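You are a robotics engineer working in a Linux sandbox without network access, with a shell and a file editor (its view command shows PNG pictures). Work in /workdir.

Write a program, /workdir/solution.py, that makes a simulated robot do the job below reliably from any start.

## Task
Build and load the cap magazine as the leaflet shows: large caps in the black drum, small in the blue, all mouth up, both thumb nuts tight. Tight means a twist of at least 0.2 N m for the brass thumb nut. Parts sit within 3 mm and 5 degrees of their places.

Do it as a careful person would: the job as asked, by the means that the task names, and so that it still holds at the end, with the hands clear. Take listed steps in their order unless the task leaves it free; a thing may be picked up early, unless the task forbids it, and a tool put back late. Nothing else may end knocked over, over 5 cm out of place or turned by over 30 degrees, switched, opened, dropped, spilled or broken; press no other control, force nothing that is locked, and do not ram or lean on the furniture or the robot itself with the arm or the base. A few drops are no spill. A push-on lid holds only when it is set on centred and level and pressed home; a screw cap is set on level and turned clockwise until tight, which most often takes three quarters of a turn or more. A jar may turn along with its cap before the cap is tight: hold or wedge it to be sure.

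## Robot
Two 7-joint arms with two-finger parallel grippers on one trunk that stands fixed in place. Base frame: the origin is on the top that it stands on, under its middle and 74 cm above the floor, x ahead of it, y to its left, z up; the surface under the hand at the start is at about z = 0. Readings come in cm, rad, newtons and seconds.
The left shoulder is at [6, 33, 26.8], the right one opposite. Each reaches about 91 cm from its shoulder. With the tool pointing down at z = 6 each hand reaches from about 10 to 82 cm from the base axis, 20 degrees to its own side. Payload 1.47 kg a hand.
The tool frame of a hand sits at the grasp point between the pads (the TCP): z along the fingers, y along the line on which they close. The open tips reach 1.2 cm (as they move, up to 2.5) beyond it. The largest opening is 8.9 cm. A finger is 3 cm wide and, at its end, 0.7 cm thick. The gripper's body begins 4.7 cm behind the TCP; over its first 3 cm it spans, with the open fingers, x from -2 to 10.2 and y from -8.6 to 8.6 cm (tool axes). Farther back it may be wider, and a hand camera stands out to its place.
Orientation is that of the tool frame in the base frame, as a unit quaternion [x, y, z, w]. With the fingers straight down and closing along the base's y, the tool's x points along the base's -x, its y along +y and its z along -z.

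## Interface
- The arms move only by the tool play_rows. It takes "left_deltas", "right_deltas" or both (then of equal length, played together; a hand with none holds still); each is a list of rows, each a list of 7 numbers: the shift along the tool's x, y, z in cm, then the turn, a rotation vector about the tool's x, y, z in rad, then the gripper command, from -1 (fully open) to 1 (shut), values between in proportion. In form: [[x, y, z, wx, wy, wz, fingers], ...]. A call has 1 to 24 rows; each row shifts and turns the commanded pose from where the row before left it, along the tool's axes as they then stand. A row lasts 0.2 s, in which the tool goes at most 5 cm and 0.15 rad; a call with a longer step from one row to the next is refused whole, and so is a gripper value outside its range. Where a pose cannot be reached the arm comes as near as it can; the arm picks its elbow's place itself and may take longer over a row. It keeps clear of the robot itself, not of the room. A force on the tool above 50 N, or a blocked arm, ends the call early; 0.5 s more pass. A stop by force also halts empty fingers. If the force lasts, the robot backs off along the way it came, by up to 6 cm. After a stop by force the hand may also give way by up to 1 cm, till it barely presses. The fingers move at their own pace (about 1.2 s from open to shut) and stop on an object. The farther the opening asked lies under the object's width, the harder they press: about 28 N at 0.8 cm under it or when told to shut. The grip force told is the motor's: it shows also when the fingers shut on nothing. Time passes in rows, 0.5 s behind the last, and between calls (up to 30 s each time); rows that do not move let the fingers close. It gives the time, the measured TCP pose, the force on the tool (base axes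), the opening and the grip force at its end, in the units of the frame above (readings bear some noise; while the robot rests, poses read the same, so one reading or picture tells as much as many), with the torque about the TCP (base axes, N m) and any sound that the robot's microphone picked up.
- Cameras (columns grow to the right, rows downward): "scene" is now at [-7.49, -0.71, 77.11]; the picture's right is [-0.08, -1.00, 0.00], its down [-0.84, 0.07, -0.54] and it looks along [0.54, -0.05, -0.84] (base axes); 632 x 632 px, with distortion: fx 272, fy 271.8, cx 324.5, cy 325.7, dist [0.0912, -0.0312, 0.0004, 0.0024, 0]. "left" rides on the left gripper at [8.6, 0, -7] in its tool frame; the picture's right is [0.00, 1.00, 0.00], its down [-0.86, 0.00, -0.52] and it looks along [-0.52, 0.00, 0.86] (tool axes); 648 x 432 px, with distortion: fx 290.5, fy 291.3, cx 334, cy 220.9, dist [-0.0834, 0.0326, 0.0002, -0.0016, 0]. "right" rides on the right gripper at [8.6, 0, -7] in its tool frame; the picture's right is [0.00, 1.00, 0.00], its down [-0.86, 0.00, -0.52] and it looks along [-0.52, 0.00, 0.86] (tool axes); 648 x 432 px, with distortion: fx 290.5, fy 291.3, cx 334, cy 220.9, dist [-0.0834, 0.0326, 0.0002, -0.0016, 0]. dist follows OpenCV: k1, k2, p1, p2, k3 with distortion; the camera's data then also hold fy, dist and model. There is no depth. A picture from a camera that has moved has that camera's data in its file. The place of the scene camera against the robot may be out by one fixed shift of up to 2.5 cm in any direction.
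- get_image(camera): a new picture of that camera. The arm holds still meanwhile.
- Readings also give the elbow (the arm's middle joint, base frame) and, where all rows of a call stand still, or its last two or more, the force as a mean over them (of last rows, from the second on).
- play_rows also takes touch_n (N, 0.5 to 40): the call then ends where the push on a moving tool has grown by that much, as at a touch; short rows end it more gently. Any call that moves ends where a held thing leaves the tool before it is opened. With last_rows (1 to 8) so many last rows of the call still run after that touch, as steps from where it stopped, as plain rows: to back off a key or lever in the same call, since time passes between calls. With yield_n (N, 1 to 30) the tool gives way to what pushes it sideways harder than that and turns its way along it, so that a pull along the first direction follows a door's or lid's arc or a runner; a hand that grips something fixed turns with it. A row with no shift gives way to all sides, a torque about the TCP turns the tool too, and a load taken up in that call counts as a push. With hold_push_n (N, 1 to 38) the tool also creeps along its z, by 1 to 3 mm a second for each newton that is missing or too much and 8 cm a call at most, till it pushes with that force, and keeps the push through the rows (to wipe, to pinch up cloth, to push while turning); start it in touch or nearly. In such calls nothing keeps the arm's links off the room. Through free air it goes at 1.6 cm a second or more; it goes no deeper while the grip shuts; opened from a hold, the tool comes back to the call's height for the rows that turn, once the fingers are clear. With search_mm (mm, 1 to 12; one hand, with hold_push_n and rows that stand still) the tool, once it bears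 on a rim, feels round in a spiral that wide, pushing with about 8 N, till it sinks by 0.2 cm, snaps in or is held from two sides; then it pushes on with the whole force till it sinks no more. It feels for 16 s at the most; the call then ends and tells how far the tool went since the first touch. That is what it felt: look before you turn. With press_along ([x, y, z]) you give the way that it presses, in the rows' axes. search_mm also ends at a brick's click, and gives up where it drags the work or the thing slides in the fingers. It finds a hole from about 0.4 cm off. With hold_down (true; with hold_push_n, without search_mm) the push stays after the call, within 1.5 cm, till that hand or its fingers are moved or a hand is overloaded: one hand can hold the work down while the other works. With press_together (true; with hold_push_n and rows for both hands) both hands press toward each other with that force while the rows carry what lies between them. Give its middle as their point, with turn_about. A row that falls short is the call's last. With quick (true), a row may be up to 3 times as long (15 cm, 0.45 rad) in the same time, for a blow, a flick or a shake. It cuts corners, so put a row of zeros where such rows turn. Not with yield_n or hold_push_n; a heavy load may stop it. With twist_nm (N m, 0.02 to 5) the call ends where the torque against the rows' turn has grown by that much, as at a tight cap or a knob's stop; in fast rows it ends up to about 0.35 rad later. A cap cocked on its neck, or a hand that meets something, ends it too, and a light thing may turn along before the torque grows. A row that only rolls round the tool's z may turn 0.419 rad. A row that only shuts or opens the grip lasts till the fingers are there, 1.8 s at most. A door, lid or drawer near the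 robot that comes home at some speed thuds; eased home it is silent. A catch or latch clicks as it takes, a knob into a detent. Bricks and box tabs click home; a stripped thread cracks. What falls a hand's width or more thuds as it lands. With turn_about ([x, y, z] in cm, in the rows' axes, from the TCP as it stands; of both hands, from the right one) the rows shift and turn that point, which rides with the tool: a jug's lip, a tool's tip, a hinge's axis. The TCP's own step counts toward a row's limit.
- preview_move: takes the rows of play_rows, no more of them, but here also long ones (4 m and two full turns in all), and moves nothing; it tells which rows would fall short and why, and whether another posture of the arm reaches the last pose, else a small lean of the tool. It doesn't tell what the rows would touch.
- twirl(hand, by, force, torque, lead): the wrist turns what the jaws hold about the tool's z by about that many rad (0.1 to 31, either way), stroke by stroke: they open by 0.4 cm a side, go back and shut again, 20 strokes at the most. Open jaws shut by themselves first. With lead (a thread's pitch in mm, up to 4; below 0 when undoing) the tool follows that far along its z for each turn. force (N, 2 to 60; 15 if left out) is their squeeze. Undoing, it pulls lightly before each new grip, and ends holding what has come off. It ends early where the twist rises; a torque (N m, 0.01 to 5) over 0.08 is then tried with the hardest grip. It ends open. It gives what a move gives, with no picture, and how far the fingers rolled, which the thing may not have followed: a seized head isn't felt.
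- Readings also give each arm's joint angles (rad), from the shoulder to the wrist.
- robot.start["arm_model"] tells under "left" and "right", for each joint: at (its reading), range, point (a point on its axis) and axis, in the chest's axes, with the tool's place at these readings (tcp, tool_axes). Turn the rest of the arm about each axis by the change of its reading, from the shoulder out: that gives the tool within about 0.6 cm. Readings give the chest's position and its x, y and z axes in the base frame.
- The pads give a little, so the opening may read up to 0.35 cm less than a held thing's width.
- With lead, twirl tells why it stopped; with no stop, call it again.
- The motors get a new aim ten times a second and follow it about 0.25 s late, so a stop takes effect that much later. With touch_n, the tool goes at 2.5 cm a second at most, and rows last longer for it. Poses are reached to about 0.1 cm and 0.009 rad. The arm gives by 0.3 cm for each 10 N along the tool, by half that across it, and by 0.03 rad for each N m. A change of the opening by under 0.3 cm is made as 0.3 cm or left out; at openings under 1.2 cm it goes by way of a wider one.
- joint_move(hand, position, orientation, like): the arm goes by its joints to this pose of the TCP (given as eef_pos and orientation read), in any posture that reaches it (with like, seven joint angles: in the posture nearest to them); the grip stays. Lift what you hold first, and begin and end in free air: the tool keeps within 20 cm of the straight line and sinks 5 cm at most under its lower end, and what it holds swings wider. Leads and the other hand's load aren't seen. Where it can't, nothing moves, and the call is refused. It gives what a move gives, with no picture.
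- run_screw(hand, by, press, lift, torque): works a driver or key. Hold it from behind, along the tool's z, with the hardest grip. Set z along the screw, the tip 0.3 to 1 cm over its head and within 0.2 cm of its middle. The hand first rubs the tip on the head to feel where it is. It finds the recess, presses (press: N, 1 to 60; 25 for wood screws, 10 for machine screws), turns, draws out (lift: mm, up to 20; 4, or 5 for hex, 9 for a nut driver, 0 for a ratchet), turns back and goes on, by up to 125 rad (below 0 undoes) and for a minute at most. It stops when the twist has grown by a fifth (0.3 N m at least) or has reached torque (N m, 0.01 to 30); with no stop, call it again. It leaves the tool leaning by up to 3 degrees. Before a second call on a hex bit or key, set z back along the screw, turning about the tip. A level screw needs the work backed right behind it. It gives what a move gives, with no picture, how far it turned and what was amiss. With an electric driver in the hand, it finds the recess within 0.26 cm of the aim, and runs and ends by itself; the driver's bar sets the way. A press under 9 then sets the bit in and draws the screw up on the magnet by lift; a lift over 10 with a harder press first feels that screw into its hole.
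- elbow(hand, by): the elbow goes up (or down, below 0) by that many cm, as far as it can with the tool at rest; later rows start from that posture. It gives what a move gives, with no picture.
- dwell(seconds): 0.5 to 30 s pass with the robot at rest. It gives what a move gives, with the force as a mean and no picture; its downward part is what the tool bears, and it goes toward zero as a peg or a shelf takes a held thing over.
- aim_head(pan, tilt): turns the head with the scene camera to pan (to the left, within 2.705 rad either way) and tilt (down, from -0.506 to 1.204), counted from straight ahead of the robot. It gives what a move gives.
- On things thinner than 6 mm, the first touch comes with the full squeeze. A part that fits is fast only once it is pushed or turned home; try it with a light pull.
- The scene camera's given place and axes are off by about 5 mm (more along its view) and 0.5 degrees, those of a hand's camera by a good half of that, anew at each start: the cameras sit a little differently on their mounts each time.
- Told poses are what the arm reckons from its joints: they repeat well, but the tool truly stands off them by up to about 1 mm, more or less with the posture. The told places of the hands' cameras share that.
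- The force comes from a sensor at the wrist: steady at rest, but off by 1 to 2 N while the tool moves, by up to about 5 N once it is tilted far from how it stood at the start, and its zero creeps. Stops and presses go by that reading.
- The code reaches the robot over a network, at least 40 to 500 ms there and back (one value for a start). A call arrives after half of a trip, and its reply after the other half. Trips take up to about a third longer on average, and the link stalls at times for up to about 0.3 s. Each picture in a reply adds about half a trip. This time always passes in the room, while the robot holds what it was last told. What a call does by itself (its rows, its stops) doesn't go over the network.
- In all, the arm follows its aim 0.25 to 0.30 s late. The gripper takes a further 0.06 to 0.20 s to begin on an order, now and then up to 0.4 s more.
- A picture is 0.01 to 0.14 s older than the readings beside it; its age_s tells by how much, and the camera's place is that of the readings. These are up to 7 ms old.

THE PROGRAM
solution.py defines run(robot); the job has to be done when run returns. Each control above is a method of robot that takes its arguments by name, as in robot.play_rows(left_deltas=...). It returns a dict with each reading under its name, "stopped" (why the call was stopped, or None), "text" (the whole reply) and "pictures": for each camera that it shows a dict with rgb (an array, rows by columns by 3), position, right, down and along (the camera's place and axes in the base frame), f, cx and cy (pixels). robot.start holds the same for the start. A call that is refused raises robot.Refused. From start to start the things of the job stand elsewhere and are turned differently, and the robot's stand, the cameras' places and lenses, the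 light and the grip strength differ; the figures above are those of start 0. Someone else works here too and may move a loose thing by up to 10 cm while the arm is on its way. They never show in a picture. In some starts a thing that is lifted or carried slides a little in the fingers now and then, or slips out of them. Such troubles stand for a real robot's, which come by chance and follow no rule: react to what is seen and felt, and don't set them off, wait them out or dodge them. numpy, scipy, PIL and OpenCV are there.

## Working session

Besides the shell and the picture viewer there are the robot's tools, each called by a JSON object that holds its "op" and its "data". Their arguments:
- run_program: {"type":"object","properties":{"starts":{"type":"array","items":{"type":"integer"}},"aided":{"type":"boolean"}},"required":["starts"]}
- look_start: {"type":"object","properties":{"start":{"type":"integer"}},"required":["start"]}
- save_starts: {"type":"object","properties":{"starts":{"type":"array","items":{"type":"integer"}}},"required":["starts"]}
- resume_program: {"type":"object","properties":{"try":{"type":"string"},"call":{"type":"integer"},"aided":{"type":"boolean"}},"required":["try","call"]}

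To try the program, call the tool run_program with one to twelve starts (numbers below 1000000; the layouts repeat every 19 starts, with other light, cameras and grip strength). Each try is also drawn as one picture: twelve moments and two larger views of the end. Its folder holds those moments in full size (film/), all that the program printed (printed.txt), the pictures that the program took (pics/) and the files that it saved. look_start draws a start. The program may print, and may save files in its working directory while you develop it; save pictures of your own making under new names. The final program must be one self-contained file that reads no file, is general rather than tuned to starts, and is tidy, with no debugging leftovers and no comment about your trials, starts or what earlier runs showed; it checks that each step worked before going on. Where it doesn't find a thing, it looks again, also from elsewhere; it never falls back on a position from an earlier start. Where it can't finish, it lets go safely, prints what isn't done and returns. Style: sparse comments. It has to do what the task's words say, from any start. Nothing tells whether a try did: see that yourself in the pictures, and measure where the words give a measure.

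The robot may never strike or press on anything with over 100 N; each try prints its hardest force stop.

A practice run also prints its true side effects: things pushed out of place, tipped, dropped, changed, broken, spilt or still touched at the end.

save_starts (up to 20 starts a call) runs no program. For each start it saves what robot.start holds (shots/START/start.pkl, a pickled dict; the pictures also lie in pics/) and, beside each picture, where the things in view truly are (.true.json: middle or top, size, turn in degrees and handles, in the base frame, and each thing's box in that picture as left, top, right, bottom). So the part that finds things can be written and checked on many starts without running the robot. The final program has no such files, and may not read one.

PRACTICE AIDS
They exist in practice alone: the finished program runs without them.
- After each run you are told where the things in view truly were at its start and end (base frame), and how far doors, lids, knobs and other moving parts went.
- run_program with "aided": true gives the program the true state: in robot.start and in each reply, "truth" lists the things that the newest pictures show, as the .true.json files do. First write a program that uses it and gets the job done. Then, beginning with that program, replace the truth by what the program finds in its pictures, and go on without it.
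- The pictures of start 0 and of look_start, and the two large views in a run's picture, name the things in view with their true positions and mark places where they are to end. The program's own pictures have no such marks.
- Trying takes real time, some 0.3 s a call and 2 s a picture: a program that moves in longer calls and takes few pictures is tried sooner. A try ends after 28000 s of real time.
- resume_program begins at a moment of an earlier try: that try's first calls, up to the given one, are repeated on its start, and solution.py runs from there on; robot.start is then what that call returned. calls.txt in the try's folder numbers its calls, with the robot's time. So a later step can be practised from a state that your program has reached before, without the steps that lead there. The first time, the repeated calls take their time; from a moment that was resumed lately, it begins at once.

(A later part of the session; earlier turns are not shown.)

View /workdir/tmp/a.png

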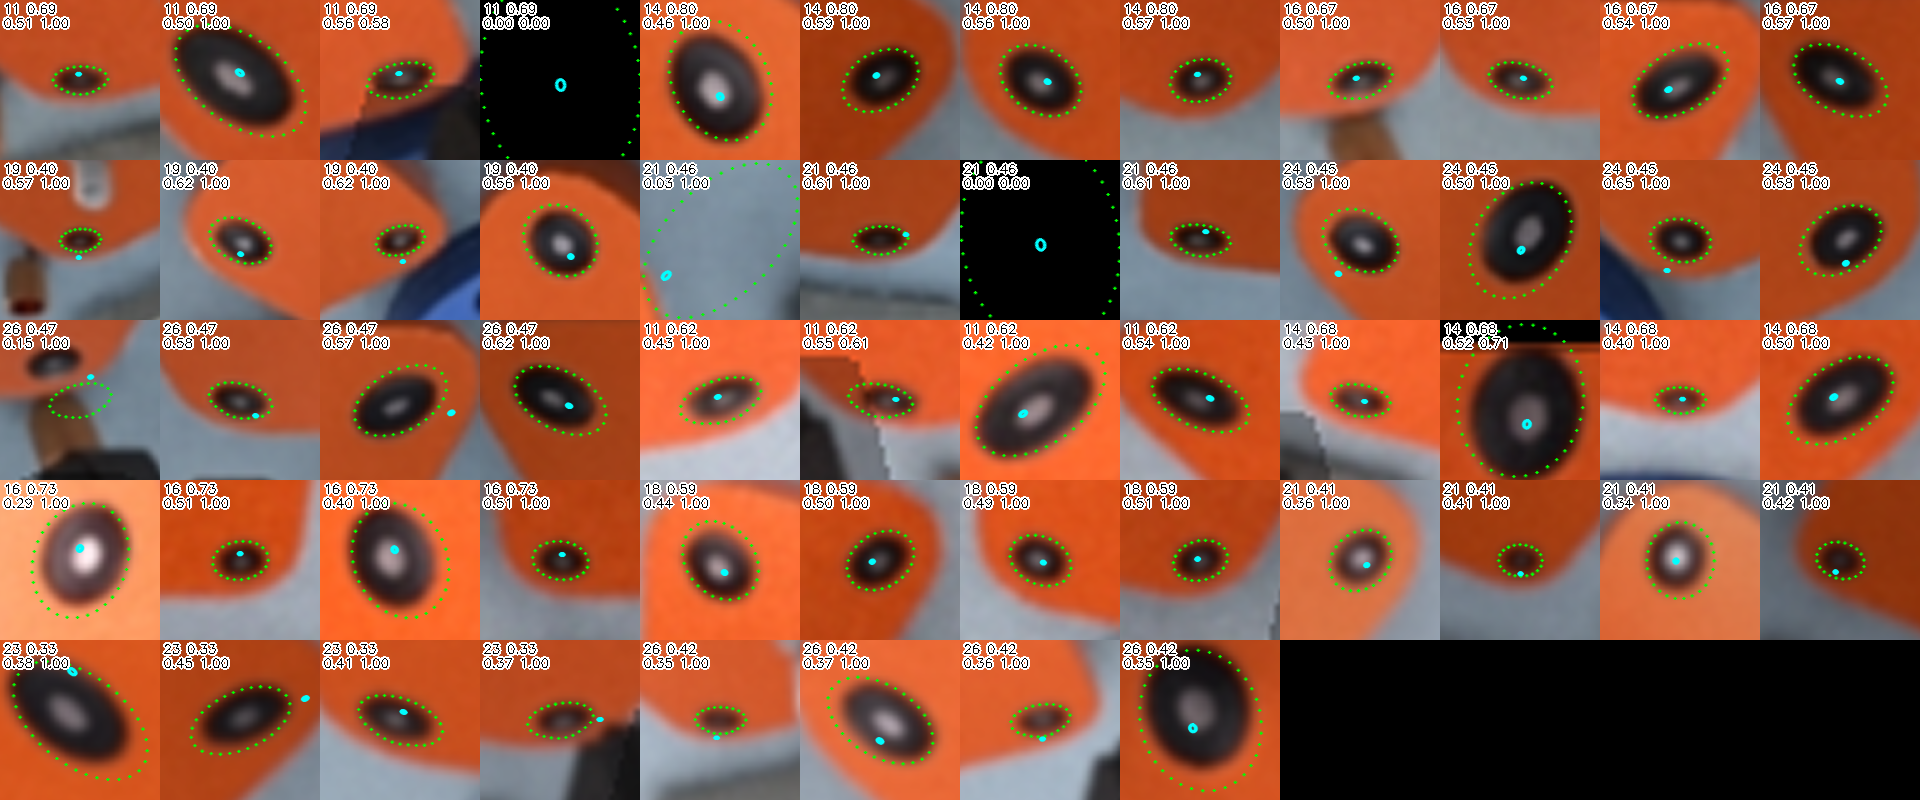

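```bash
cd /workdir && cat build.sh && cat src/a_geometry.py src/b_parts.py && ls runs | tail -20
```

```text
#!/bin/bash
# build.sh [final | exp file]
cd /workdir
cat src/[a-y]_*.py > solution.py
if [ "$1" != final ]; then cat src/z_dev.py >> solution.py; [ -n "$1" ] && cat "$1" >> solution.py; fi
python -m py_compile solution.py && wc -l solution.py
"""Builds and loads the cap magazine: drums, caps, cover, thumb nuts. Lengths in cm, angles in rad."""
import itertools
from dataclasses import dataclass

import cv2
import numpy as np
from scipy.optimize import least_squares
from scipy.spatial.transform import Rotation

UP = np.array([0.0, 0.0, 1.0])


def unit(v):
    return v / (np.linalg.norm(v, axis=-1, keepdims=True) + 1e-12)


def dot(a, b):
    return (a * b).sum(-1)


def wrap(angle, period=2 * np.pi):
    return (angle + period / 2) % period - period / 2


def ramp(value, low, high):
    return np.clip((value - low) / (high - low), 0, 1)


def frame(at=(0, 0, 0), turn=(0, 0, 0)):
    """Poses (4 x 4) from places and rotation vectors."""
    at, turn = np.broadcast_arrays(np.asarray(at, float), np.asarray(turn, float))
    pose = np.zeros(at.shape[:-1] + (4, 4))
    pose[..., :3, :3] = Rotation.from_rotvec(turn.reshape(-1, 3).copy()).as_matrix().reshape(at.shape + (3,))
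    pose[..., :3, 3] = at
    pose[..., 3, 3] = 1
    return pose


def yawed(angle):
    return frame(turn=np.multiply.outer(angle, UP))


def pitched(angle):
    return frame(turn=np.multiply.outer(angle, (0, 1, 0)))


def raised(pose, height):
    return frame(np.multiply.outer(height, UP)) @ pose


def place_of(pose):
    return pose[..., :3, 3]


def turn_of(pose):
    return Rotation.from_matrix(pose[..., :3, :3]).as_rotvec()


def yaw_of(pose):
    return np.arctan2(-pose[..., 0, 1], pose[..., 1, 1])


def apart(a, b):
    """Distance over the table between two poses."""
    return np.linalg.norm((place_of(a) - place_of(b))[..., :2], axis=-1)


def carried(pose, points):
    return np.asarray(points, float) @ np.swapaxes(pose[..., :3, :3], -1, -2) + pose[..., None, :3, 3]


def box(xs, ys, zs):
    return np.array(list(itertools.product(xs, ys, zs)), float)


def lathe(*profile, at=(0, 0), sides=36):
    """Points of a round body from its (radius, height) pairs."""
    a = np.arange(sides) * 2 * np.pi / sides
    return np.vstack([np.c_[at[0] + r * np.cos(a), at[1] + r * np.sin(a), np.full(sides, z)] for r, z in profile])


def slab(half_x, half_y, corner, *heights):
    """Points of a plate with round corners."""
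    centres = itertools.product((corner - half_x, half_x - corner), (corner - half_y, half_y - corner))
    return np.vstack([lathe(*[(corner, z) for z in heights], at=at) for at in centres])


# The things of the job. Each has its origin in the middle of its foot.

@dataclass(frozen=True, eq=False)
class Kind:
    name: str
    tint: str
    body: np.ndarray        # the convex piece that shows in that tint
    edges: tuple            # convex outlines for a fine fit
    solids: tuple           # prisms to keep clear of: half x, half y, corner radius, top
    count: int = 1
    period: float = 0.0     # turn after which it looks the same, 0 if round
    width: float = 0.0      # where it is gripped
    floor: float = 0.0      # height of the finger tips over its foot

    @property
    def height(self):
        return max(solid[3] for solid in self.solids)

    @property
    def radius(self):
        return np.linalg.norm(self.body[:, :2], axis=1).max()

    @property
    def underside(self):
        """Points over its foot and around its rim."""
        half_x, half_y, corner, top = self.solids[0]
        grid = box(np.arange(-12, 12.1, 1.5), np.arange(-12, 12.1, 1.5), (0,))
        inside = np.linalg.norm(np.maximum(abs(grid[:, :2]) - (half_x, half_y), 0), axis=1) < corner
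        rim = np.unique(slab(half_x + corner, half_y + corner, corner, 0, top).round(3), axis=0)
        return np.vstack([grid[inside], rim[::3]])


BASE_TOP, DISC_TOP, POST_TOP, STUD_TOP = 1.4, 1.4, 4.1, 5.6
POST_OFFSET, POCKET_RING = 5.6, 3.6
POCKETS = yawed(np.radians([90, 30, 150, -30, -150, -90])) @ frame((POCKET_RING, 0, 0))
SCREWS = box((-5.2, 5.2), (-11.6, 11.6), (BASE_TOP,))
LABELS = box((-5.6, 5.6), (-POST_OFFSET, POST_OFFSET), (BASE_TOP,))


def cap(name, radius, height, floor):
    dome = [(radius * np.sin(a), radius * (1 - np.cos(a))) for a in (0.4, 0.8, 1.2, np.pi / 2)]
    body = lathe(*dome, (radius, height))
    return Kind(name, "copper", body, (body, lathe((0.78 * radius, height))), ((0, 0, radius, height),),
                count=6, width=2 * radius, floor=floor)


def drum(name, tint, pocket):
    body = lathe((4.9, 0), (4.9, DISC_TOP), sides=60)
    pockets = [lathe((pocket, DISC_TOP), at=at[:2]) for at in place_of(POCKETS)]
    return Kind(name, tint, body, (body, *pockets), ((0, 0, 4.9, DISC_TOP), (0, 0, 1.3, 2.6)),
                period=np.pi / 3, width=2.6, floor=1.5)


LARGE_CAP = cap("large cap", 0.8, 2.0, 0.6)
SMALL_CAP = cap("small cap", 0.65, 1.6, 0.5)
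BLACK_DRUM = drum("black drum", "dark", 0.9)
BLUE_DRUM = drum("blue drum", "blue", 0.75)
KNOB = lathe((0.6, 0.5), (1.2, 1.5), (1.2, 3.1))
PANE = (slab(5.2, 11, 4, 0.4), *[lathe((1.05, 0.4), at=(0, y)) for y in (-9.15, 9.15)])
COVER = Kind("cover", "dark", KNOB, (*PANE, KNOB), ((1.2, 7, 4, 0.5), (0, 0, 1.2, 3.1)),
             period=np.pi, width=2.4, floor=1.2)
NUT_BODY = lathe((0.9, 0), (1.35, 0.7), (1.35, 1.8))
NUT = Kind("thumb nut", "brass", NUT_BODY, (NUT_BODY, lathe((0.43, 1.8))), ((0, 0, 1.35, 1.8),),
           count=2, width=2.7, floor=0.6)
HOLDER = Kind("cap holder", "white", slab(3.8, 5.8, 0.8, 0, 1.5), (), ((3, 5, 0.8, 1.6),), count=2, period=np.pi)
BASE = Kind("base", "copper", slab(6.4, 12.8, 1.2, 0, BASE_TOP), (), ((5.2, 11.6, 1.2, 1.6),), period=np.pi)
SCREW = lathe((0.55, 0), (0.35, 0.15))
LEAFLET_LEAN, LEAFLET_DEPTH, LEAFLET_TOP = 13.4, 19.3, 26.5
LEAFLET = np.vstack([box((x,), np.linspace(-21, 21, 8), (z,)) for x, z in (
    *np.outer(np.linspace(0, 1, 7), (LEAFLET_LEAN, LEAFLET_TOP)), (LEAFLET_DEPTH, 0))])
CAPS = (LARGE_CAP, SMALL_CAP)
LOOSE = (BLACK_DRUM, BLUE_DRUM, COVER, HOLDER, NUT, *CAPS)


@dataclass(eq=False)
class Thing:
    kind: Kind
    pose: np.ndarray
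    quality: float = 1.0

002_start5
003_start5
005_start5
006_start5
007_start10
007_start24
007_start3
007_start5
008_start12
008_start8
```

```bash
cd /workdir && cat src/c_vision.py
```

```text
# Seeing.

def slides(reach, turn=0.0):
    """Ways in which a fit may shift and turn a thing that rests on a level surface."""
    ways = [(reach, 0, 0, 0, 0, 0), (0, reach, 0, 0, 0, 0)]
    return np.array(ways + [(0, 0, 0, 0, 0, turn)] * (turn > 0), float)


class View:
    """A picture, freed of its distortion, with the pose of its camera."""

    def __init__(self, picture, mount=np.eye(4)):
        self.focus = np.array([picture["f"], picture["fy"]], float)
        self.centre = np.array([picture["cx"], picture["cy"]], float)
        lens = np.diag([*self.focus, 1.0])
        lens[:2, 2] = self.centre
        self.size = picture["rgb"].shape[:2]
        maps = cv2.initUndistortRectifyMap(lens, np.array(picture["dist"], float), None, lens,
                                           self.size[::-1], cv2.CV_32FC1)
        rgb = cv2.remap(picture["rgb"], *maps, cv2.INTER_CUBIC, borderMode=cv2.BORDER_REPLICATE)
        self.colour = np.log(cv2.GaussianBlur(rgb.astype(np.float32), (0, 0), 0.6) + 8)
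        axes = np.array([picture["right"], picture["down"], picture["along"]], float).T
        self.told = frame(picture["position"], Rotation.from_matrix(axes).as_rotvec())
        self.eye = self.told @ mount
        self.open = np.zeros(self.size, np.float32)
        self.open[2:-2, 2:-2] = 1
        self.tints = {}

    def project(self, points):
        local = (points - place_of(self.eye)) @ self.eye[:3, :3]
        return local[..., :2] / np.maximum(local[..., 2:], 0.5) * self.focus + self.centre

    def ground(self, pixels, height=0.0):
        """Where the rays through these pixels meet a level plane."""
        flat = (np.asarray(pixels, float) - self.centre) / self.focus
        rays = np.concatenate([flat, np.ones_like(flat[..., :1])], -1) @ self.eye[:3, :3].T
        return place_of(self.eye) + rays * (height - self.eye[2, 3]) / np.minimum(rays[..., 2:], -1e-3)

    def scale(self, point):
        """Pixels to the centimetre at a point."""
        return self.focus[0] / max(1.0, dot(point - place_of(self.eye), self.eye[:3, 2]))

    def sample(self, image, pixels):
        pixels = np.clip(pixels, -9, 9999).astype(np.float32)
        flat = pixels.reshape(-1, pixels.shape[-2], 2)
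        return cv2.remap(image, flat, None, cv2.INTER_LINEAR).reshape(pixels.shape[:-1] + image.shape[2:])

    def shadow(self, cloud, grow=0):
        """The pixels that a convex cloud of points covers."""
        mask = np.zeros(self.size, np.uint8)
        cloud = cloud[(cloud - place_of(self.eye)) @ self.eye[:3, 2] > 0.5]
        if len(cloud) > 2:
            hull = cv2.convexHull(self.project(cloud).round().astype(np.int32))
            cv2.fillConvexPoly(mask, hull, 1)
            if grow:
                cv2.polylines(mask, [hull], True, 1, 2 * grow)
        return mask > 0

    def hide(self, clouds, grow=2):
        for cloud in clouds:
            self.open[self.shadow(cloud, grow)] = 0

    def grade(self):
        """Rates each pixel for each tint, with the table's colour as the reference."""
        warmth = self.colour[..., 0] - self.colour[..., 2]
        grid = np.mgrid[0:self.size[0]:4, 0:self.size[1]:4]
        spots = self.ground(np.stack(grid[::-1], -1))
        near = (spots[..., 0] > -5) & (spots[..., 0] < 85) & (abs(spots[..., 1]) < 50) & (self.open[::4, ::4] > 0)
        plain = (warmth[::4, ::4] < 0.05) & (self.colour[::4, ::4, 0] > np.log(65))
        chosen = near & plain if (near & plain).sum() > 200 else np.ones_like(near)
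        bluer = chosen & (warmth[::4, ::4] <= np.percentile(warmth[::4, ::4][chosen], 70))
        red, green, blue = np.moveaxis(self.colour - np.median(self.colour[::4, ::4][bluer], axis=0), -1, 0)
        warm = red - blue
        glare = cv2.dilate((warm > 0.45).astype(np.uint8), np.ones((7, 7))) * np.maximum(red - 0.1, 0)
        metal = ramp(warm + glare, 0.11, 0.56)
        yellow = ramp(green - blue - 0.6 * warm, -0.03, 0.03)
        self.tints = {
            "metal": metal,
            "copper": metal * (1 - yellow),
            "brass": metal * yellow,
            "blue": ramp(-warm, 0.2, 0.5),
            "dark": ramp(-blue, 0.3, 0.7) * (1 - ramp(warm, 0.3, 0.45)),
            "white": ramp(red + warm, 0.2, 0.5) * (1 - ramp(warm, 0.35, 0.5)),
            "table": (1 - ramp(abs(warm), 0.08, 0.2)) * (1 - ramp(abs(green), 0.5, 0.8)),
        }

    def contour(self, pose, outlines):
        """Points along the outlines as this view sees them, and their outward normals in the picture."""
        points, normals = [], []
        for cloud in outlines:
            pixels = self.project(carried(pose, cloud))
            ring = cv2.convexHull(pixels.astype(np.float32), returnPoints=False)[:, 0]
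            ring = np.append(ring, ring[0])
            sides = np.diff(pixels[ring], axis=0)
            run = np.r_[0, np.cumsum(np.linalg.norm(sides, axis=1) + 1e-9)]
            at = np.linspace(0, run[-1], int(np.clip(4 * np.sqrt(run[-1]), 20, 120)), endpoint=False)
            points.append(np.stack([np.interp(at, run, axis) for axis in cloud[ring].T], -1))
            normals.append(unit(sides[np.searchsorted(run, at, "right") - 1])[:, ::-1] * (1, -1))
        return np.vstack(points), np.vstack(normals)

    def rate(self, poses, points, normals, image, gap):
        """How well poses put a contour on edges (0 to 1), and how much of it is in sight."""
        pixels = self.project(carried(poses, points))
        inner, outer = pixels - gap * normals, pixels + gap * normals
        seen = self.sample(self.open, inner) * self.sample(self.open, outer)
        step = self.sample(image, inner) - self.sample(image, outer)
        if image.ndim == 3:
            step = np.linalg.norm(step, axis=-1)
            step = step / (step + 0.15)
        return (step * seen).sum(-1) / (seen.sum(-1) + 0.03 * len(points)), seen.mean(-1)

    def fit(self, pose, outlines, ways, image=None, gap=1.0):
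        """Moves a shape along the ways given (base axes, about its middle) till it lies on the edges."""
        image = self.colour if image is None else image
        grid = np.array(list(itertools.product((0, -0.5, 0.5, -1, 1), repeat=len(ways))))
        middle = outlines[0].mean(0)
        size = np.linalg.norm(outlines[0] - middle, axis=1).max()
        while True:
            pivot = carried(pose, [middle])[0]
            stride = 0.5 * self.scale(pivot) * (np.linalg.norm(ways[:, :3], axis=1)
                                                + size * np.linalg.norm(ways[:, 3:], axis=1)).max()
            steps = grid @ ways
            poses = frame(pivot + steps[:, :3], steps[:, 3:]) @ frame(-pivot) @ pose
            scores, seen = self.rate(poses, *self.contour(pose, outlines), image, max(gap, 0.7 * stride))
            best = scores.argmax()
            pose, ways = poses[best], ways * 0.5
            if stride < 0.3:
                return pose, float(scores[best]), float(seen[best])

    def blobs(self, mask):
        """The outlines of a mask's patches, largest first."""
        found, _ = cv2.findContours((mask * self.open > 0.5).astype(np.uint8), cv2.RETR_EXTERNAL,
                                    cv2.CHAIN_APPROX_NONE)
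        return sorted((c[:, 0] for c in found if len(c) > 8), key=cv2.contourArea, reverse=True)

    def footprint(self, blob, height):
        """Pose (long side along y) and side lengths of the rectangle around a patch."""
        corners = cv2.boxPoints(cv2.minAreaRect(self.ground(blob, height)[:, :2].astype(np.float32)))
        short, long = sorted((corners[1] - corners[0], corners[2] - corners[1]), key=np.linalg.norm)
        pose = frame((*corners.mean(0), 0), np.arctan2(-long[0], long[1]) * UP)
        return pose, np.linalg.norm(short), np.linalg.norm(long)
```

```bash
cd /workdir && cat src/d_finding.py
```

```text
def find_base(view):
    """The orange plate, or None. Which way round it lies is left open."""
    orange = ramp(view.colour[..., 0] - view.colour[..., 2], 0.3, 0.9)
    for blob in view.blobs(orange)[:6]:
        pose, short, long = view.footprint(blob, BASE_TOP)
        if 10 < short < 17 and 22 < long < 31:
            pose, score, _ = view.fit(pose, [BASE.body], slides(1.0, 0.06), orange)
            if score > 0.35:
                return pose
    return None


def find_leaflet(view, base):
    """The base turned so that its x points to the leaflet, and the middle of the leaflet's front foot."""
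    face = [LEAFLET[LEAFLET[:, 0] < LEAFLET_LEAN / 2 + 0.1]]
    fits = []
    for bench in (base, base @ yawed(np.pi)):
        for ahead, aside in itertools.product((22, 28), (-8, 0, 8)):
            start = bench @ frame((ahead, aside, 0))
            pose, score, _ = view.fit(start, face, slides(4, 0.1), 1 - view.tints["table"], gap=1.5)
            fits.append((score, bench, pose))
    score, bench, pose = max(fits, key=lambda fit: fit[0])
    return (bench, pose) if score > 0.3 else None


def find_screws(view, bench, reach=0.4):
    """Index and measured place of each of the base's screws that shows clearly."""
    found = []
    for index, screw in enumerate(SCREWS):
        pose, score, seen = view.fit(bench @ frame(screw), [SCREW], slides(reach), -view.colour[..., 0])
        if score > 0.4 and seen > 0.9:
            found.append((index, place_of(pose)))
    return found


def calibrate(sights, bench):
    """Adjusts the base's pose and each camera's mount to all sights (hand, view, screw, pixel) of the screws."""
    hands = sorted({sight[0] for sight in sights})

    def unpack(x):
        mounts = {hand: frame(m[:3], m[3:]) for hand, m in zip(hands, x[3:].reshape(-1, 6))}
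        return bench @ frame((x[0], x[1], 0), x[2] * UP), mounts

    def errors(x):
        pose, mounts = unpack(x)
        out = [(x[3:].reshape(-1, 6) / (0.8, 0.8, 0.8, 0.015, 0.015, 0.015)).ravel()]
        for hand, view, index, pixel in sights:
            view.eye = view.told @ mounts[hand]
            out.append(view.project(carried(pose, SCREWS)[index]) - pixel)
        return np.concatenate(out)

    result = least_squares(errors, np.zeros(3 + 6 * len(hands)), loss="soft_l1", f_scale=0.5, x_scale="jac")
    return (*unpack(result.x), np.sqrt(np.mean(errors(result.x) ** 2)))


def fit_cover(view, knob):
    """Turns the faint pane about its knob till its outline fits."""
    poses = knob @ yawed(np.arange(0, np.pi, 0.05))
    gap = max(1.5, 0.3 * view.scale(place_of(knob)))
    pose = max(poses, key=lambda p: view.rate(p, *view.contour(p, PANE[:1]), view.colour, gap)[0])
    return view.fit(pose, PANE, slides(0.4, 0.05))


def identify(view, tint, pixel, depth):
    """The thing that best explains a patch of a tint around a pixel, with depth pixels to the patch's edge."""
    spot = view.ground(pixel, 1.0)
    size = depth / view.scale(spot)
    pose = frame(spot * (1, 1, 0))
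    mask = view.tints[tint]
    options = []
    if tint == "metal":
        u, v = np.round(pixel).astype(int)
        around = np.s_[max(0, v - int(depth)):v + int(depth) + 1, max(0, u - int(depth)):u + int(depth) + 1]
        brass = view.tints["brass"][around].sum() > view.tints["copper"][around].sum()
        if 0.3 < size < 2:
            options = [(kind, pose) for kind in ((NUT,) if brass else CAPS)]
    elif tint == "white" and 2 < size < 5.5:
        options = [(HOLDER, pose @ yawed(yaw)) for yaw in np.arange(0, np.pi, np.pi / 4)]
    elif tint != "white" and 2.5 < size < 6.5:
        options = [(BLACK_DRUM if tint == "dark" else BLUE_DRUM, pose)]
    elif tint == "dark" and 0.8 < size < 1.8:
        options = [(COVER, frame(view.ground(pixel, 2.0) * (1, 1, 0)))]
    best = None
    for kind, start in options:
        ways = slides(0.4 * kind.radius, 0.4 * (kind is HOLDER))
        pose, score, seen = view.fit(start, [kind.body], ways, mask, gap=1.2)
        if seen > 0.55 and score > (best[0] if best else 0.45):
            best = score, seen, kind, pose
    if best is None:
        return None
    score, seen, kind, pose = best
    rim = view.project(carried(pose, lathe((kind.radius + 1.5, 0))))
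    if (view.sample(view.tints["table"], rim) * view.sample(view.open, rim)).mean() < 0.25:
        return None
    if kind is COVER:
        pose, outline, _ = fit_cover(view, pose)
        if outline < 0.33:
            return None
    return Thing(kind, pose, score * seen * min(1.0, view.scale(spot) / 14))


def find_things(view):
    """All loose things that stand on the table in a view."""
    things = []
    for tint in ("metal", "blue", "dark", "white"):
        for blob in view.blobs(view.tints[tint]):
            spot = view.ground(blob.mean(0))
            if np.linalg.norm(spot - place_of(view.eye)) > 60 or cv2.contourArea(blob) < 0.4 * view.scale(spot) ** 2:
                continue
            patch = cv2.fillPoly(np.zeros(view.size, np.uint8), [blob], 1)
            for _ in range(3):
                depth = cv2.distanceTransform(np.pad(patch, 1), cv2.DIST_L2, 5)[1:-1, 1:-1]
                peak = np.array(np.unravel_index(depth.argmax(), depth.shape)[::-1], float)
                core = np.argwhere(depth > 0.8 * depth.max())[:, ::-1]
                core = core[np.linalg.norm(core - peak, axis=1) <= depth.max()]
                thing = identify(view, tint, core.mean(0), depth.max()) if depth.max() > 2 else None
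                if thing is None:
                    break
                things.append(thing)
                patch[view.shadow(carried(thing.pose, thing.kind.body), 2)] = 0
    return things


def refine(view, thing):
    """Fits a thing that rests on something closely; gives its pose and how well it fits."""
    kind, pose = thing.kind, thing.pose
    if kind in (BLACK_DRUM, BLUE_DRUM):
        poses = pose @ yawed(np.linspace(-0.5, 0.5, 15) * kind.period)
        pose = max(poses, key=lambda p: view.rate(p, *view.contour(p, kind.edges[1:]), view.colour, 2.5)[0])
    pose, score, seen = view.fit(pose, kind.edges, slides(0.15, 0.04 * (kind.period > 0)))
    return pose, score * (seen > 0.4)
```

```bash
cd /workdir && cat src/e_arm.py src/f_table.py
```

```text
# The robot.

SHOULDERS = {"left": np.array([6.0, 33.0, 26.8]), "right": np.array([6.0, -33.0, 26.8])}
JOINT_LOW = np.array([-2.9, -1.8, -1.0, -0.5, -2.6, 0.3, -2.85])
JOINT_HIGH = np.array([2.9, 1.9, 1.0, 3.1, 2.6, 2.5, 2.85])
CAMERA = np.array([8.6, 0.0, -7.0])
OPEN = 8.8
PAD = 1.5
# Prisms: x, y, yaw, half x, half y, corner radius, bottom, top.
MAST = np.array([(0, 0, 0, 0, 0, 5.2, 0, 5.5), (2.5, 0, 0, 6.5, 0.5, 2.3, 5, 14), (-2, 0, 0, 1, 0, 3, 5, 24),
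                 (-5, 0, 0, 2, 0, 3, 24, 46), (-8, 0, 0, 2, 0, 3.5, 46, 70), (-8, 0, 0, 2, 3, 7, 68, 90)], float)
COLUMNS = np.array([(x, y, 0, 0, 0, *size) for x, y, _ in SHOULDERS.values()
                    for size in ((6.4, 0, 1.5), (5.3, 0, 17), (7.5, 17, 34))], float)


class Trouble(Exception):
    """A step went wrong in a way that another attempt may put right."""


def hand_down(yaw=0.0, tilt=0.0):
    """Fingers down; the camera is toward the robot at yaw 0 and sinks as the tilt grows."""
    return yawed(yaw) @ pitched(np.pi - np.asarray(tilt, float))


def tip_length(width):
    return np.interp(width, (2.2, 3.1, 4.4, 6.7, 8.9), (2.51, 2.47, 2.35, 1.96, 1.22))


def finger_clouds(width):
    """Convex pieces of the gripper that its own camera sees, in the tool frame."""
    half, tip = width / 2, tip_length(width)
    clouds = [box((-2.1, 2.1), (-4.4, 4.4), (-4.9, -7))]
    for s in (-1, 1):
        clouds += [box((-PAD, PAD), (s * half, s * (half + 0.65)), (tip, tip - 4.3)),
                   box((-1, 1), (s * half, s * (half + 1.2)), (tip - 1.2, tip - 4.3)),
                   np.r_[box((-PAD, PAD), (s * half, s * (half + 1.6)), (tip - 3.9, tip - 5.3)),
                         box((-PAD, PAD), (s * 1.2, s * 3), (-6.5,))],
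                   np.r_[box((-0.8, 0.8), (s * half, s * (half + 1.6)), (tip - 4.4,)),
                         box((-0.8, 0.8), (s * (0.75 * half + 5.1),), (-4.2 - 0.1 * width, -5.4))]]
    return clouds


def hand_balls(width):
    """Points and balls (x, y, z, radius) that cover the hand, in the tool frame."""
    half, tip = width / 2, tip_length(width)
    side = [(x, y, tip - z, 0) for x, y, z in box(np.linspace(-PAD, PAD, 5), (half, half + 0.65), (0, 0.9))]
    side += [(x, y, tip - z, 0) for x, y, z in box((-PAD, PAD), (half, half + 0.65), (1.8, 2.8, 3.8))]
    side += [(x, half + 1.2, tip - z, 0) for x in (-1, 0, 1) for z in (1.1, 2.4)]
    side += [(x, half + 0.7, tip - 4.7, 1.0) for x in (-0.6, 0.6)]
    side += [(0, half + 2.3, -4.3, 1.1), (0, 0.75 * half + 4.1, -5.3, 1.1), (0, 2.3, -7, 2.4), (0, 1.2, -10.5, 3.2),
             (0, 1, -14, 3.8), (0, 4.6, -15, 1.6)]
    middle = [(0, 0, -7, 2.3), (9.4, 0, -8.3, 2.0), (6.3, 0, -11, 1.2), (0, 0, -18, 4.2), (0, 0, -22.5, 4.6),
              (0, 0, -27, 5.0)]
    return np.array(side + [(x, -y, z, r) for x, y, z, r in side] + middle)


def posture(side, poses):
    """Joint angles with the elbow up, their slack (below 0 if out of reach), and balls along the forearm."""
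    shoulder, along = SHOULDERS[side], poses[..., :3, 2]
    upper, fore = np.hypot(5.25, 29.3), np.hypot(7.75, 34.25)
    flange = place_of(poses) - 24.7 * along - shoulder
    crank = unit(np.cross(np.cross(UP, place_of(poses) - shoulder), -along))
    for _ in range(8):
        wrist = flange - 7.6 * crank
        span, out = np.linalg.norm(wrist, axis=-1), unit(wrist * (1, 1, 0))
        lean = np.arctan2(dot(wrist, out), wrist[..., 2])
        first = lean - np.arccos(np.clip((upper ** 2 + span ** 2 - fore ** 2) / (2 * upper * span), -1, 1))
        second = lean + np.arccos(np.clip((fore ** 2 + span ** 2 - upper ** 2) / (2 * fore * span), -1, 1))
        second = second + np.arctan2(7.75, 34.25)
        forearm = out * np.sin(second)[..., None] + UP * np.cos(second)[..., None]
        across = np.cross(UP, out)
        hinge = unit(np.cross(forearm, along))
        hinge = hinge * np.sign(dot(hinge, across))[..., None]
        crank = np.cross(along, hinge)

    def angle(a, b, axis):
        return np.arctan2(dot(np.cross(a, b), axis), dot(a, b))

    sign = -1 if side == "left" else 1
    lift = first - np.arctan2(5.25, 29.3)
    joints = np.stack([sign * np.arctan2(out[..., 1], out[..., 0]), lift, 0 * lift, second - lift,
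                       sign * angle(across, hinge, forearm), angle(forearm, along, hinge),
                       sign * angle(crank, poses[..., :3, 0], along)], -1)
    slack = np.minimum((upper + fore - 0.8 - span) / 4,
                       np.minimum(joints - JOINT_LOW, JOINT_HIGH - joints).min(-1) / 0.3)
    elbow = upper * (out * np.sin(first)[..., None] + UP * np.cos(first)[..., None])
    bend = wrist - 26 * forearm
    links = np.stack([wrist, wrist - 9 * forearm, wrist - 18 * forearm, bend, elbow], -2) + shoulder
    radii = np.broadcast_to(np.array([6.0, 5.5, 5.0, 5.5, 7.5])[:, None], links.shape[:-1] + (1,))
    return joints, slack, np.concatenate([links, radii], -1)


def placed_balls(poses, balls):
    centres = carried(poses, balls[:, :3])
    return np.concatenate([centres, np.broadcast_to(balls[:, 3:], centres.shape[:-1] + (1,))], -1)


def clearance(balls, prisms):
    """Least gap between each set of balls and any of the prisms."""
    balls = balls.astype(np.float32)
    least = np.full(balls.shape[:-2], 99.0)
    for x, y, yaw, half_x, half_y, corner, bottom, top in prisms.astype(np.float32):
        dx, dy = balls[..., 0] - x, balls[..., 1] - y
        u, v = abs(dx * np.cos(yaw) + dy * np.sin(yaw)) - half_x, abs(dy * np.cos(yaw) - dx * np.sin(yaw)) - half_y
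        beside = np.hypot(np.maximum(u, 0), np.maximum(v, 0)) + np.minimum(np.maximum(u, v), 0) - corner
        above = np.maximum(balls[..., 2] - top, bottom - balls[..., 2])
        gap = np.hypot(np.maximum(beside, 0), np.maximum(above, 0)) + np.minimum(np.maximum(beside, above), 0)
        least = np.minimum(least, (gap - balls[..., 3]).min(-1))
    return least


def line(start, end, stride, spin=None):
    """Evenly spaced poses after start up to end; spin is the turn about the vertical, which may be the long way."""
    spin = wrap(yaw_of(end) - yaw_of(start)) if spin is None else spin
    rest = turn_of(np.linalg.inv(start) @ yawed(-spin) @ end)
    shift = place_of(end) - place_of(start)
    count = max(np.linalg.norm(shift) / stride, (abs(spin) + np.linalg.norm(rest)) / min(0.14, 0.04 * stride + 0.01))
    share = np.linspace(0, 1, int(count) + 2)[1:]
    poses = yawed(share * spin) @ start @ frame(turn=np.outer(share, rest))
    poses[:, :3, 3] = place_of(start) + np.outer(share, shift)
    return poses


class Arm:
    def __init__(self, robot, side, readings):
        self.robot, self.side, self.readings = robot, side, readings
        self.mount = np.eye(4)
        self.opening = OPEN

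    @property
    def pose(self):
        turn = Rotation.from_quat(self.readings[self.side + "_orientation"]).as_rotvec()
        return frame(self.readings[self.side + "_eef_pos"], turn)

    @property
    def width(self):
        return self.readings[self.side + "_width"]

    @property
    def joints(self):
        return np.array(self.readings[self.side + "_joint angles"])

    def call(self, control, **arguments):
        try:
            reply = getattr(self.robot, control)(**arguments)
        except self.robot.Refused as refusal:
            raise Trouble(f"{control} was refused: {refusal}") from refusal
        self.readings.update(reply)
        return reply["stopped"]

    def rows(self, poses):
        steps = np.linalg.inv(np.concatenate([[self.pose], poses[:-1]])) @ poses
        fingers = np.clip(1 - (self.opening + 0.04) / 4.44, -1, 1)
        return np.c_[place_of(steps), turn_of(steps), np.full(len(steps), fingers)].round(6).tolist()

    def follow(self, poses, **options):
        """Plays rows through the poses; gives the reason if that was stopped."""
        rows = self.rows(poses)
        for first in range(0, len(rows), 24):
            stopped = self.call("play_rows", **{self.side + "_deltas": rows[first:first + 24]}, **options)
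            if stopped:
                return stopped
        return None

    def slide(self, goal, stride=3.0, **options):
        return self.follow(line(self.pose, goal, stride), **options)

    def grip(self, opening):
        self.opening = opening
        self.follow(self.pose[None])

    def swing(self, goal):
        self.call("joint_move", hand=self.side, position=place_of(goal).tolist(),
                  orientation=Rotation.from_matrix(goal[:3, :3]).as_quat().tolist(),
                  like=posture(self.side, goal)[0].tolist())

    def balls(self, poses, width):
        return np.concatenate([placed_balls(poses, hand_balls(width)), posture(self.side, poses)[2]], -2)

    def prisms(self, pose):
        """The arm in a pose, as an obstacle to the other one."""
        balls, shoulder = self.balls(pose, OPEN), SHOULDERS[self.side]
        upper = [(*(shoulder + share * (balls[-1, :3] - shoulder)), 6.0) for share in (0.35, 0.7)]
        return np.array([(x, y, 0, 0, 0, r + 1, z - r, z + r) for x, y, z, r in [*balls[balls[:, 3] > 1], *upper]])

    def look(self):
        view = View(self.robot.get_image(camera=self.side)["pictures"][self.side], self.mount)
        view.hide([carried(self.pose, cloud) for cloud in finger_clouds(self.width)])
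        return view


# What is known about the table.

WALL = 47.0


def prisms_of(kind, pose):
    x, y, z = place_of(pose)
    if pose[2, 2] > 0.9:
        return [(x, y, yaw_of(pose), *solid[:3], -1, z + solid[3]) for solid in kind.solids]
    body = carried(pose, kind.body)
    middle = body.mean(0)
    return [(*middle[:2], 0, 0, 0, np.linalg.norm((body - middle)[:, :2], axis=1).max(), -1, body[:, 2].max())]


def middle_of(thing):
    return carried(thing.pose, [(0, 0, thing.kind.height / 2)])[0]


class Table:
    def __init__(self, bench, leaflet):
        self.bench = bench
        self.leaflet = np.linalg.inv(bench) @ leaflet
        self.loose, self.mounted = [], []
        self.spots = carried(bench, box(np.arange(-40, 45, 3.0), np.arange(-62, 63, 3.0), (0,)))
        self.bare = np.zeros(len(self.spots), bool)
        self.unseen = np.ones(len(self.spots), bool)

    def furniture(self):
        def prism(pose, *size):
            return (*place_of(pose)[:2], yaw_of(pose), *size)

        found = [*prisms_of(BASE, self.bench), prism(self.bench @ frame((WALL + 50, 0, 0)), 50, 200, 0, -1, 200)]
        for end in (-POST_OFFSET, POST_OFFSET):
            post = self.bench @ frame((0, end, 0))
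            found += [prism(post, 0, 0, 0.8, -1, POST_TOP), prism(post, 0, 0, 0.45, -1, STUD_TOP)]
        for share in np.arange(8) / 8:
            front = share * LEAFLET_LEAN
            step = self.bench @ self.leaflet @ frame(((front + LEAFLET_DEPTH) / 2, 0, 0))
            found.append(prism(step, (LEAFLET_DEPTH - front) / 2, 21.5, 0.7, -1, (share + 0.15) * LEAFLET_TOP))
        return np.vstack([found, MAST, COLUMNS])

    def obstacles(self, without=None):
        things = [t for t in self.loose + self.mounted if t is not without]
        return np.vstack([self.furniture(), *[prisms_of(t.kind, t.pose) for t in things]])

    def mask(self, view):
        """Hides everything but the table and what lies loose on it."""
        clouds = [carried(self.bench @ self.leaflet, LEAFLET * (1, 1.03, 1.05)), carried(self.bench, BASE.body)]
        clouds += [carried(t.pose, cloud) for t in self.mounted for cloud in t.kind.edges[:1]]
        clouds += [slab(hx + r - 0.3, hy + r - 0.3, r - 0.3, *np.linspace(low, high, 4)) + (x, y, 0)
                   for x, y, _, hx, hy, r, low, high in np.vstack([MAST[:4], COLUMNS])]
        view.hide(clouds)

    def absorb(self, view):
        """Brings the list of loose things up to date from a view."""
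        self.mask(view)
        view.grade()
        found = find_things(view)
        for old in list(self.loose):
            rivals = [new for new in found if self.same_place(old, new)]
            if rivals:
                new = max(rivals, key=lambda thing: thing.quality)
                moved = apart(old.pose, new.pose) > 0.8 and new.quality > 0.45
                if new.quality > 0.85 * old.quality or moved:
                    self.loose.remove(old)
                else:
                    found = [thing for thing in found if thing is not new]
            elif self.is_gone(view, old):
                self.loose.remove(old)
        self.loose += found
        pixels = view.project(self.spots)
        sharp = np.linalg.norm(self.spots - place_of(view.eye), axis=1) < 50
        sharp &= (self.spots - place_of(view.eye)) @ view.eye[:3, 2] > 1
        clear = cv2.erode(view.open, np.ones((15, 15)))
        self.unseen &= ~(sharp & (view.sample(clear, pixels) > 0.9))
        self.bare |= sharp & (view.sample(clear * view.tints["table"], pixels) > 0.6)

    @staticmethod
    def same_place(a, b):
        gap = np.linalg.norm((middle_of(a) - middle_of(b))[:2])
        if a.kind is b.kind:
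            return gap < 1.2 * a.kind.solids[0][2] + a.kind.solids[0][3] / 4 + 2 * a.kind.solids[0][0]
        return gap < 1.1

    @staticmethod
    def is_gone(view, thing):
        middle = middle_of(thing)
        if np.linalg.norm(middle - place_of(view.eye)) > 50 or (middle - place_of(view.eye)) @ view.eye[:3, 2] < 3:
            return False
        area = view.shadow(carried(thing.pose, thing.kind.body)) & (view.open > 0)
        if area.sum() < 1.5 * (thing.kind.radius * view.scale(middle)) ** 2:
            return False
        return view.tints[thing.kind.tint][area].mean() < 0.3

    def missing(self, kinds):
        things = self.loose + self.mounted
        return [kind for kind in kinds if sum(t.kind is kind for t in things) < kind.count]
```

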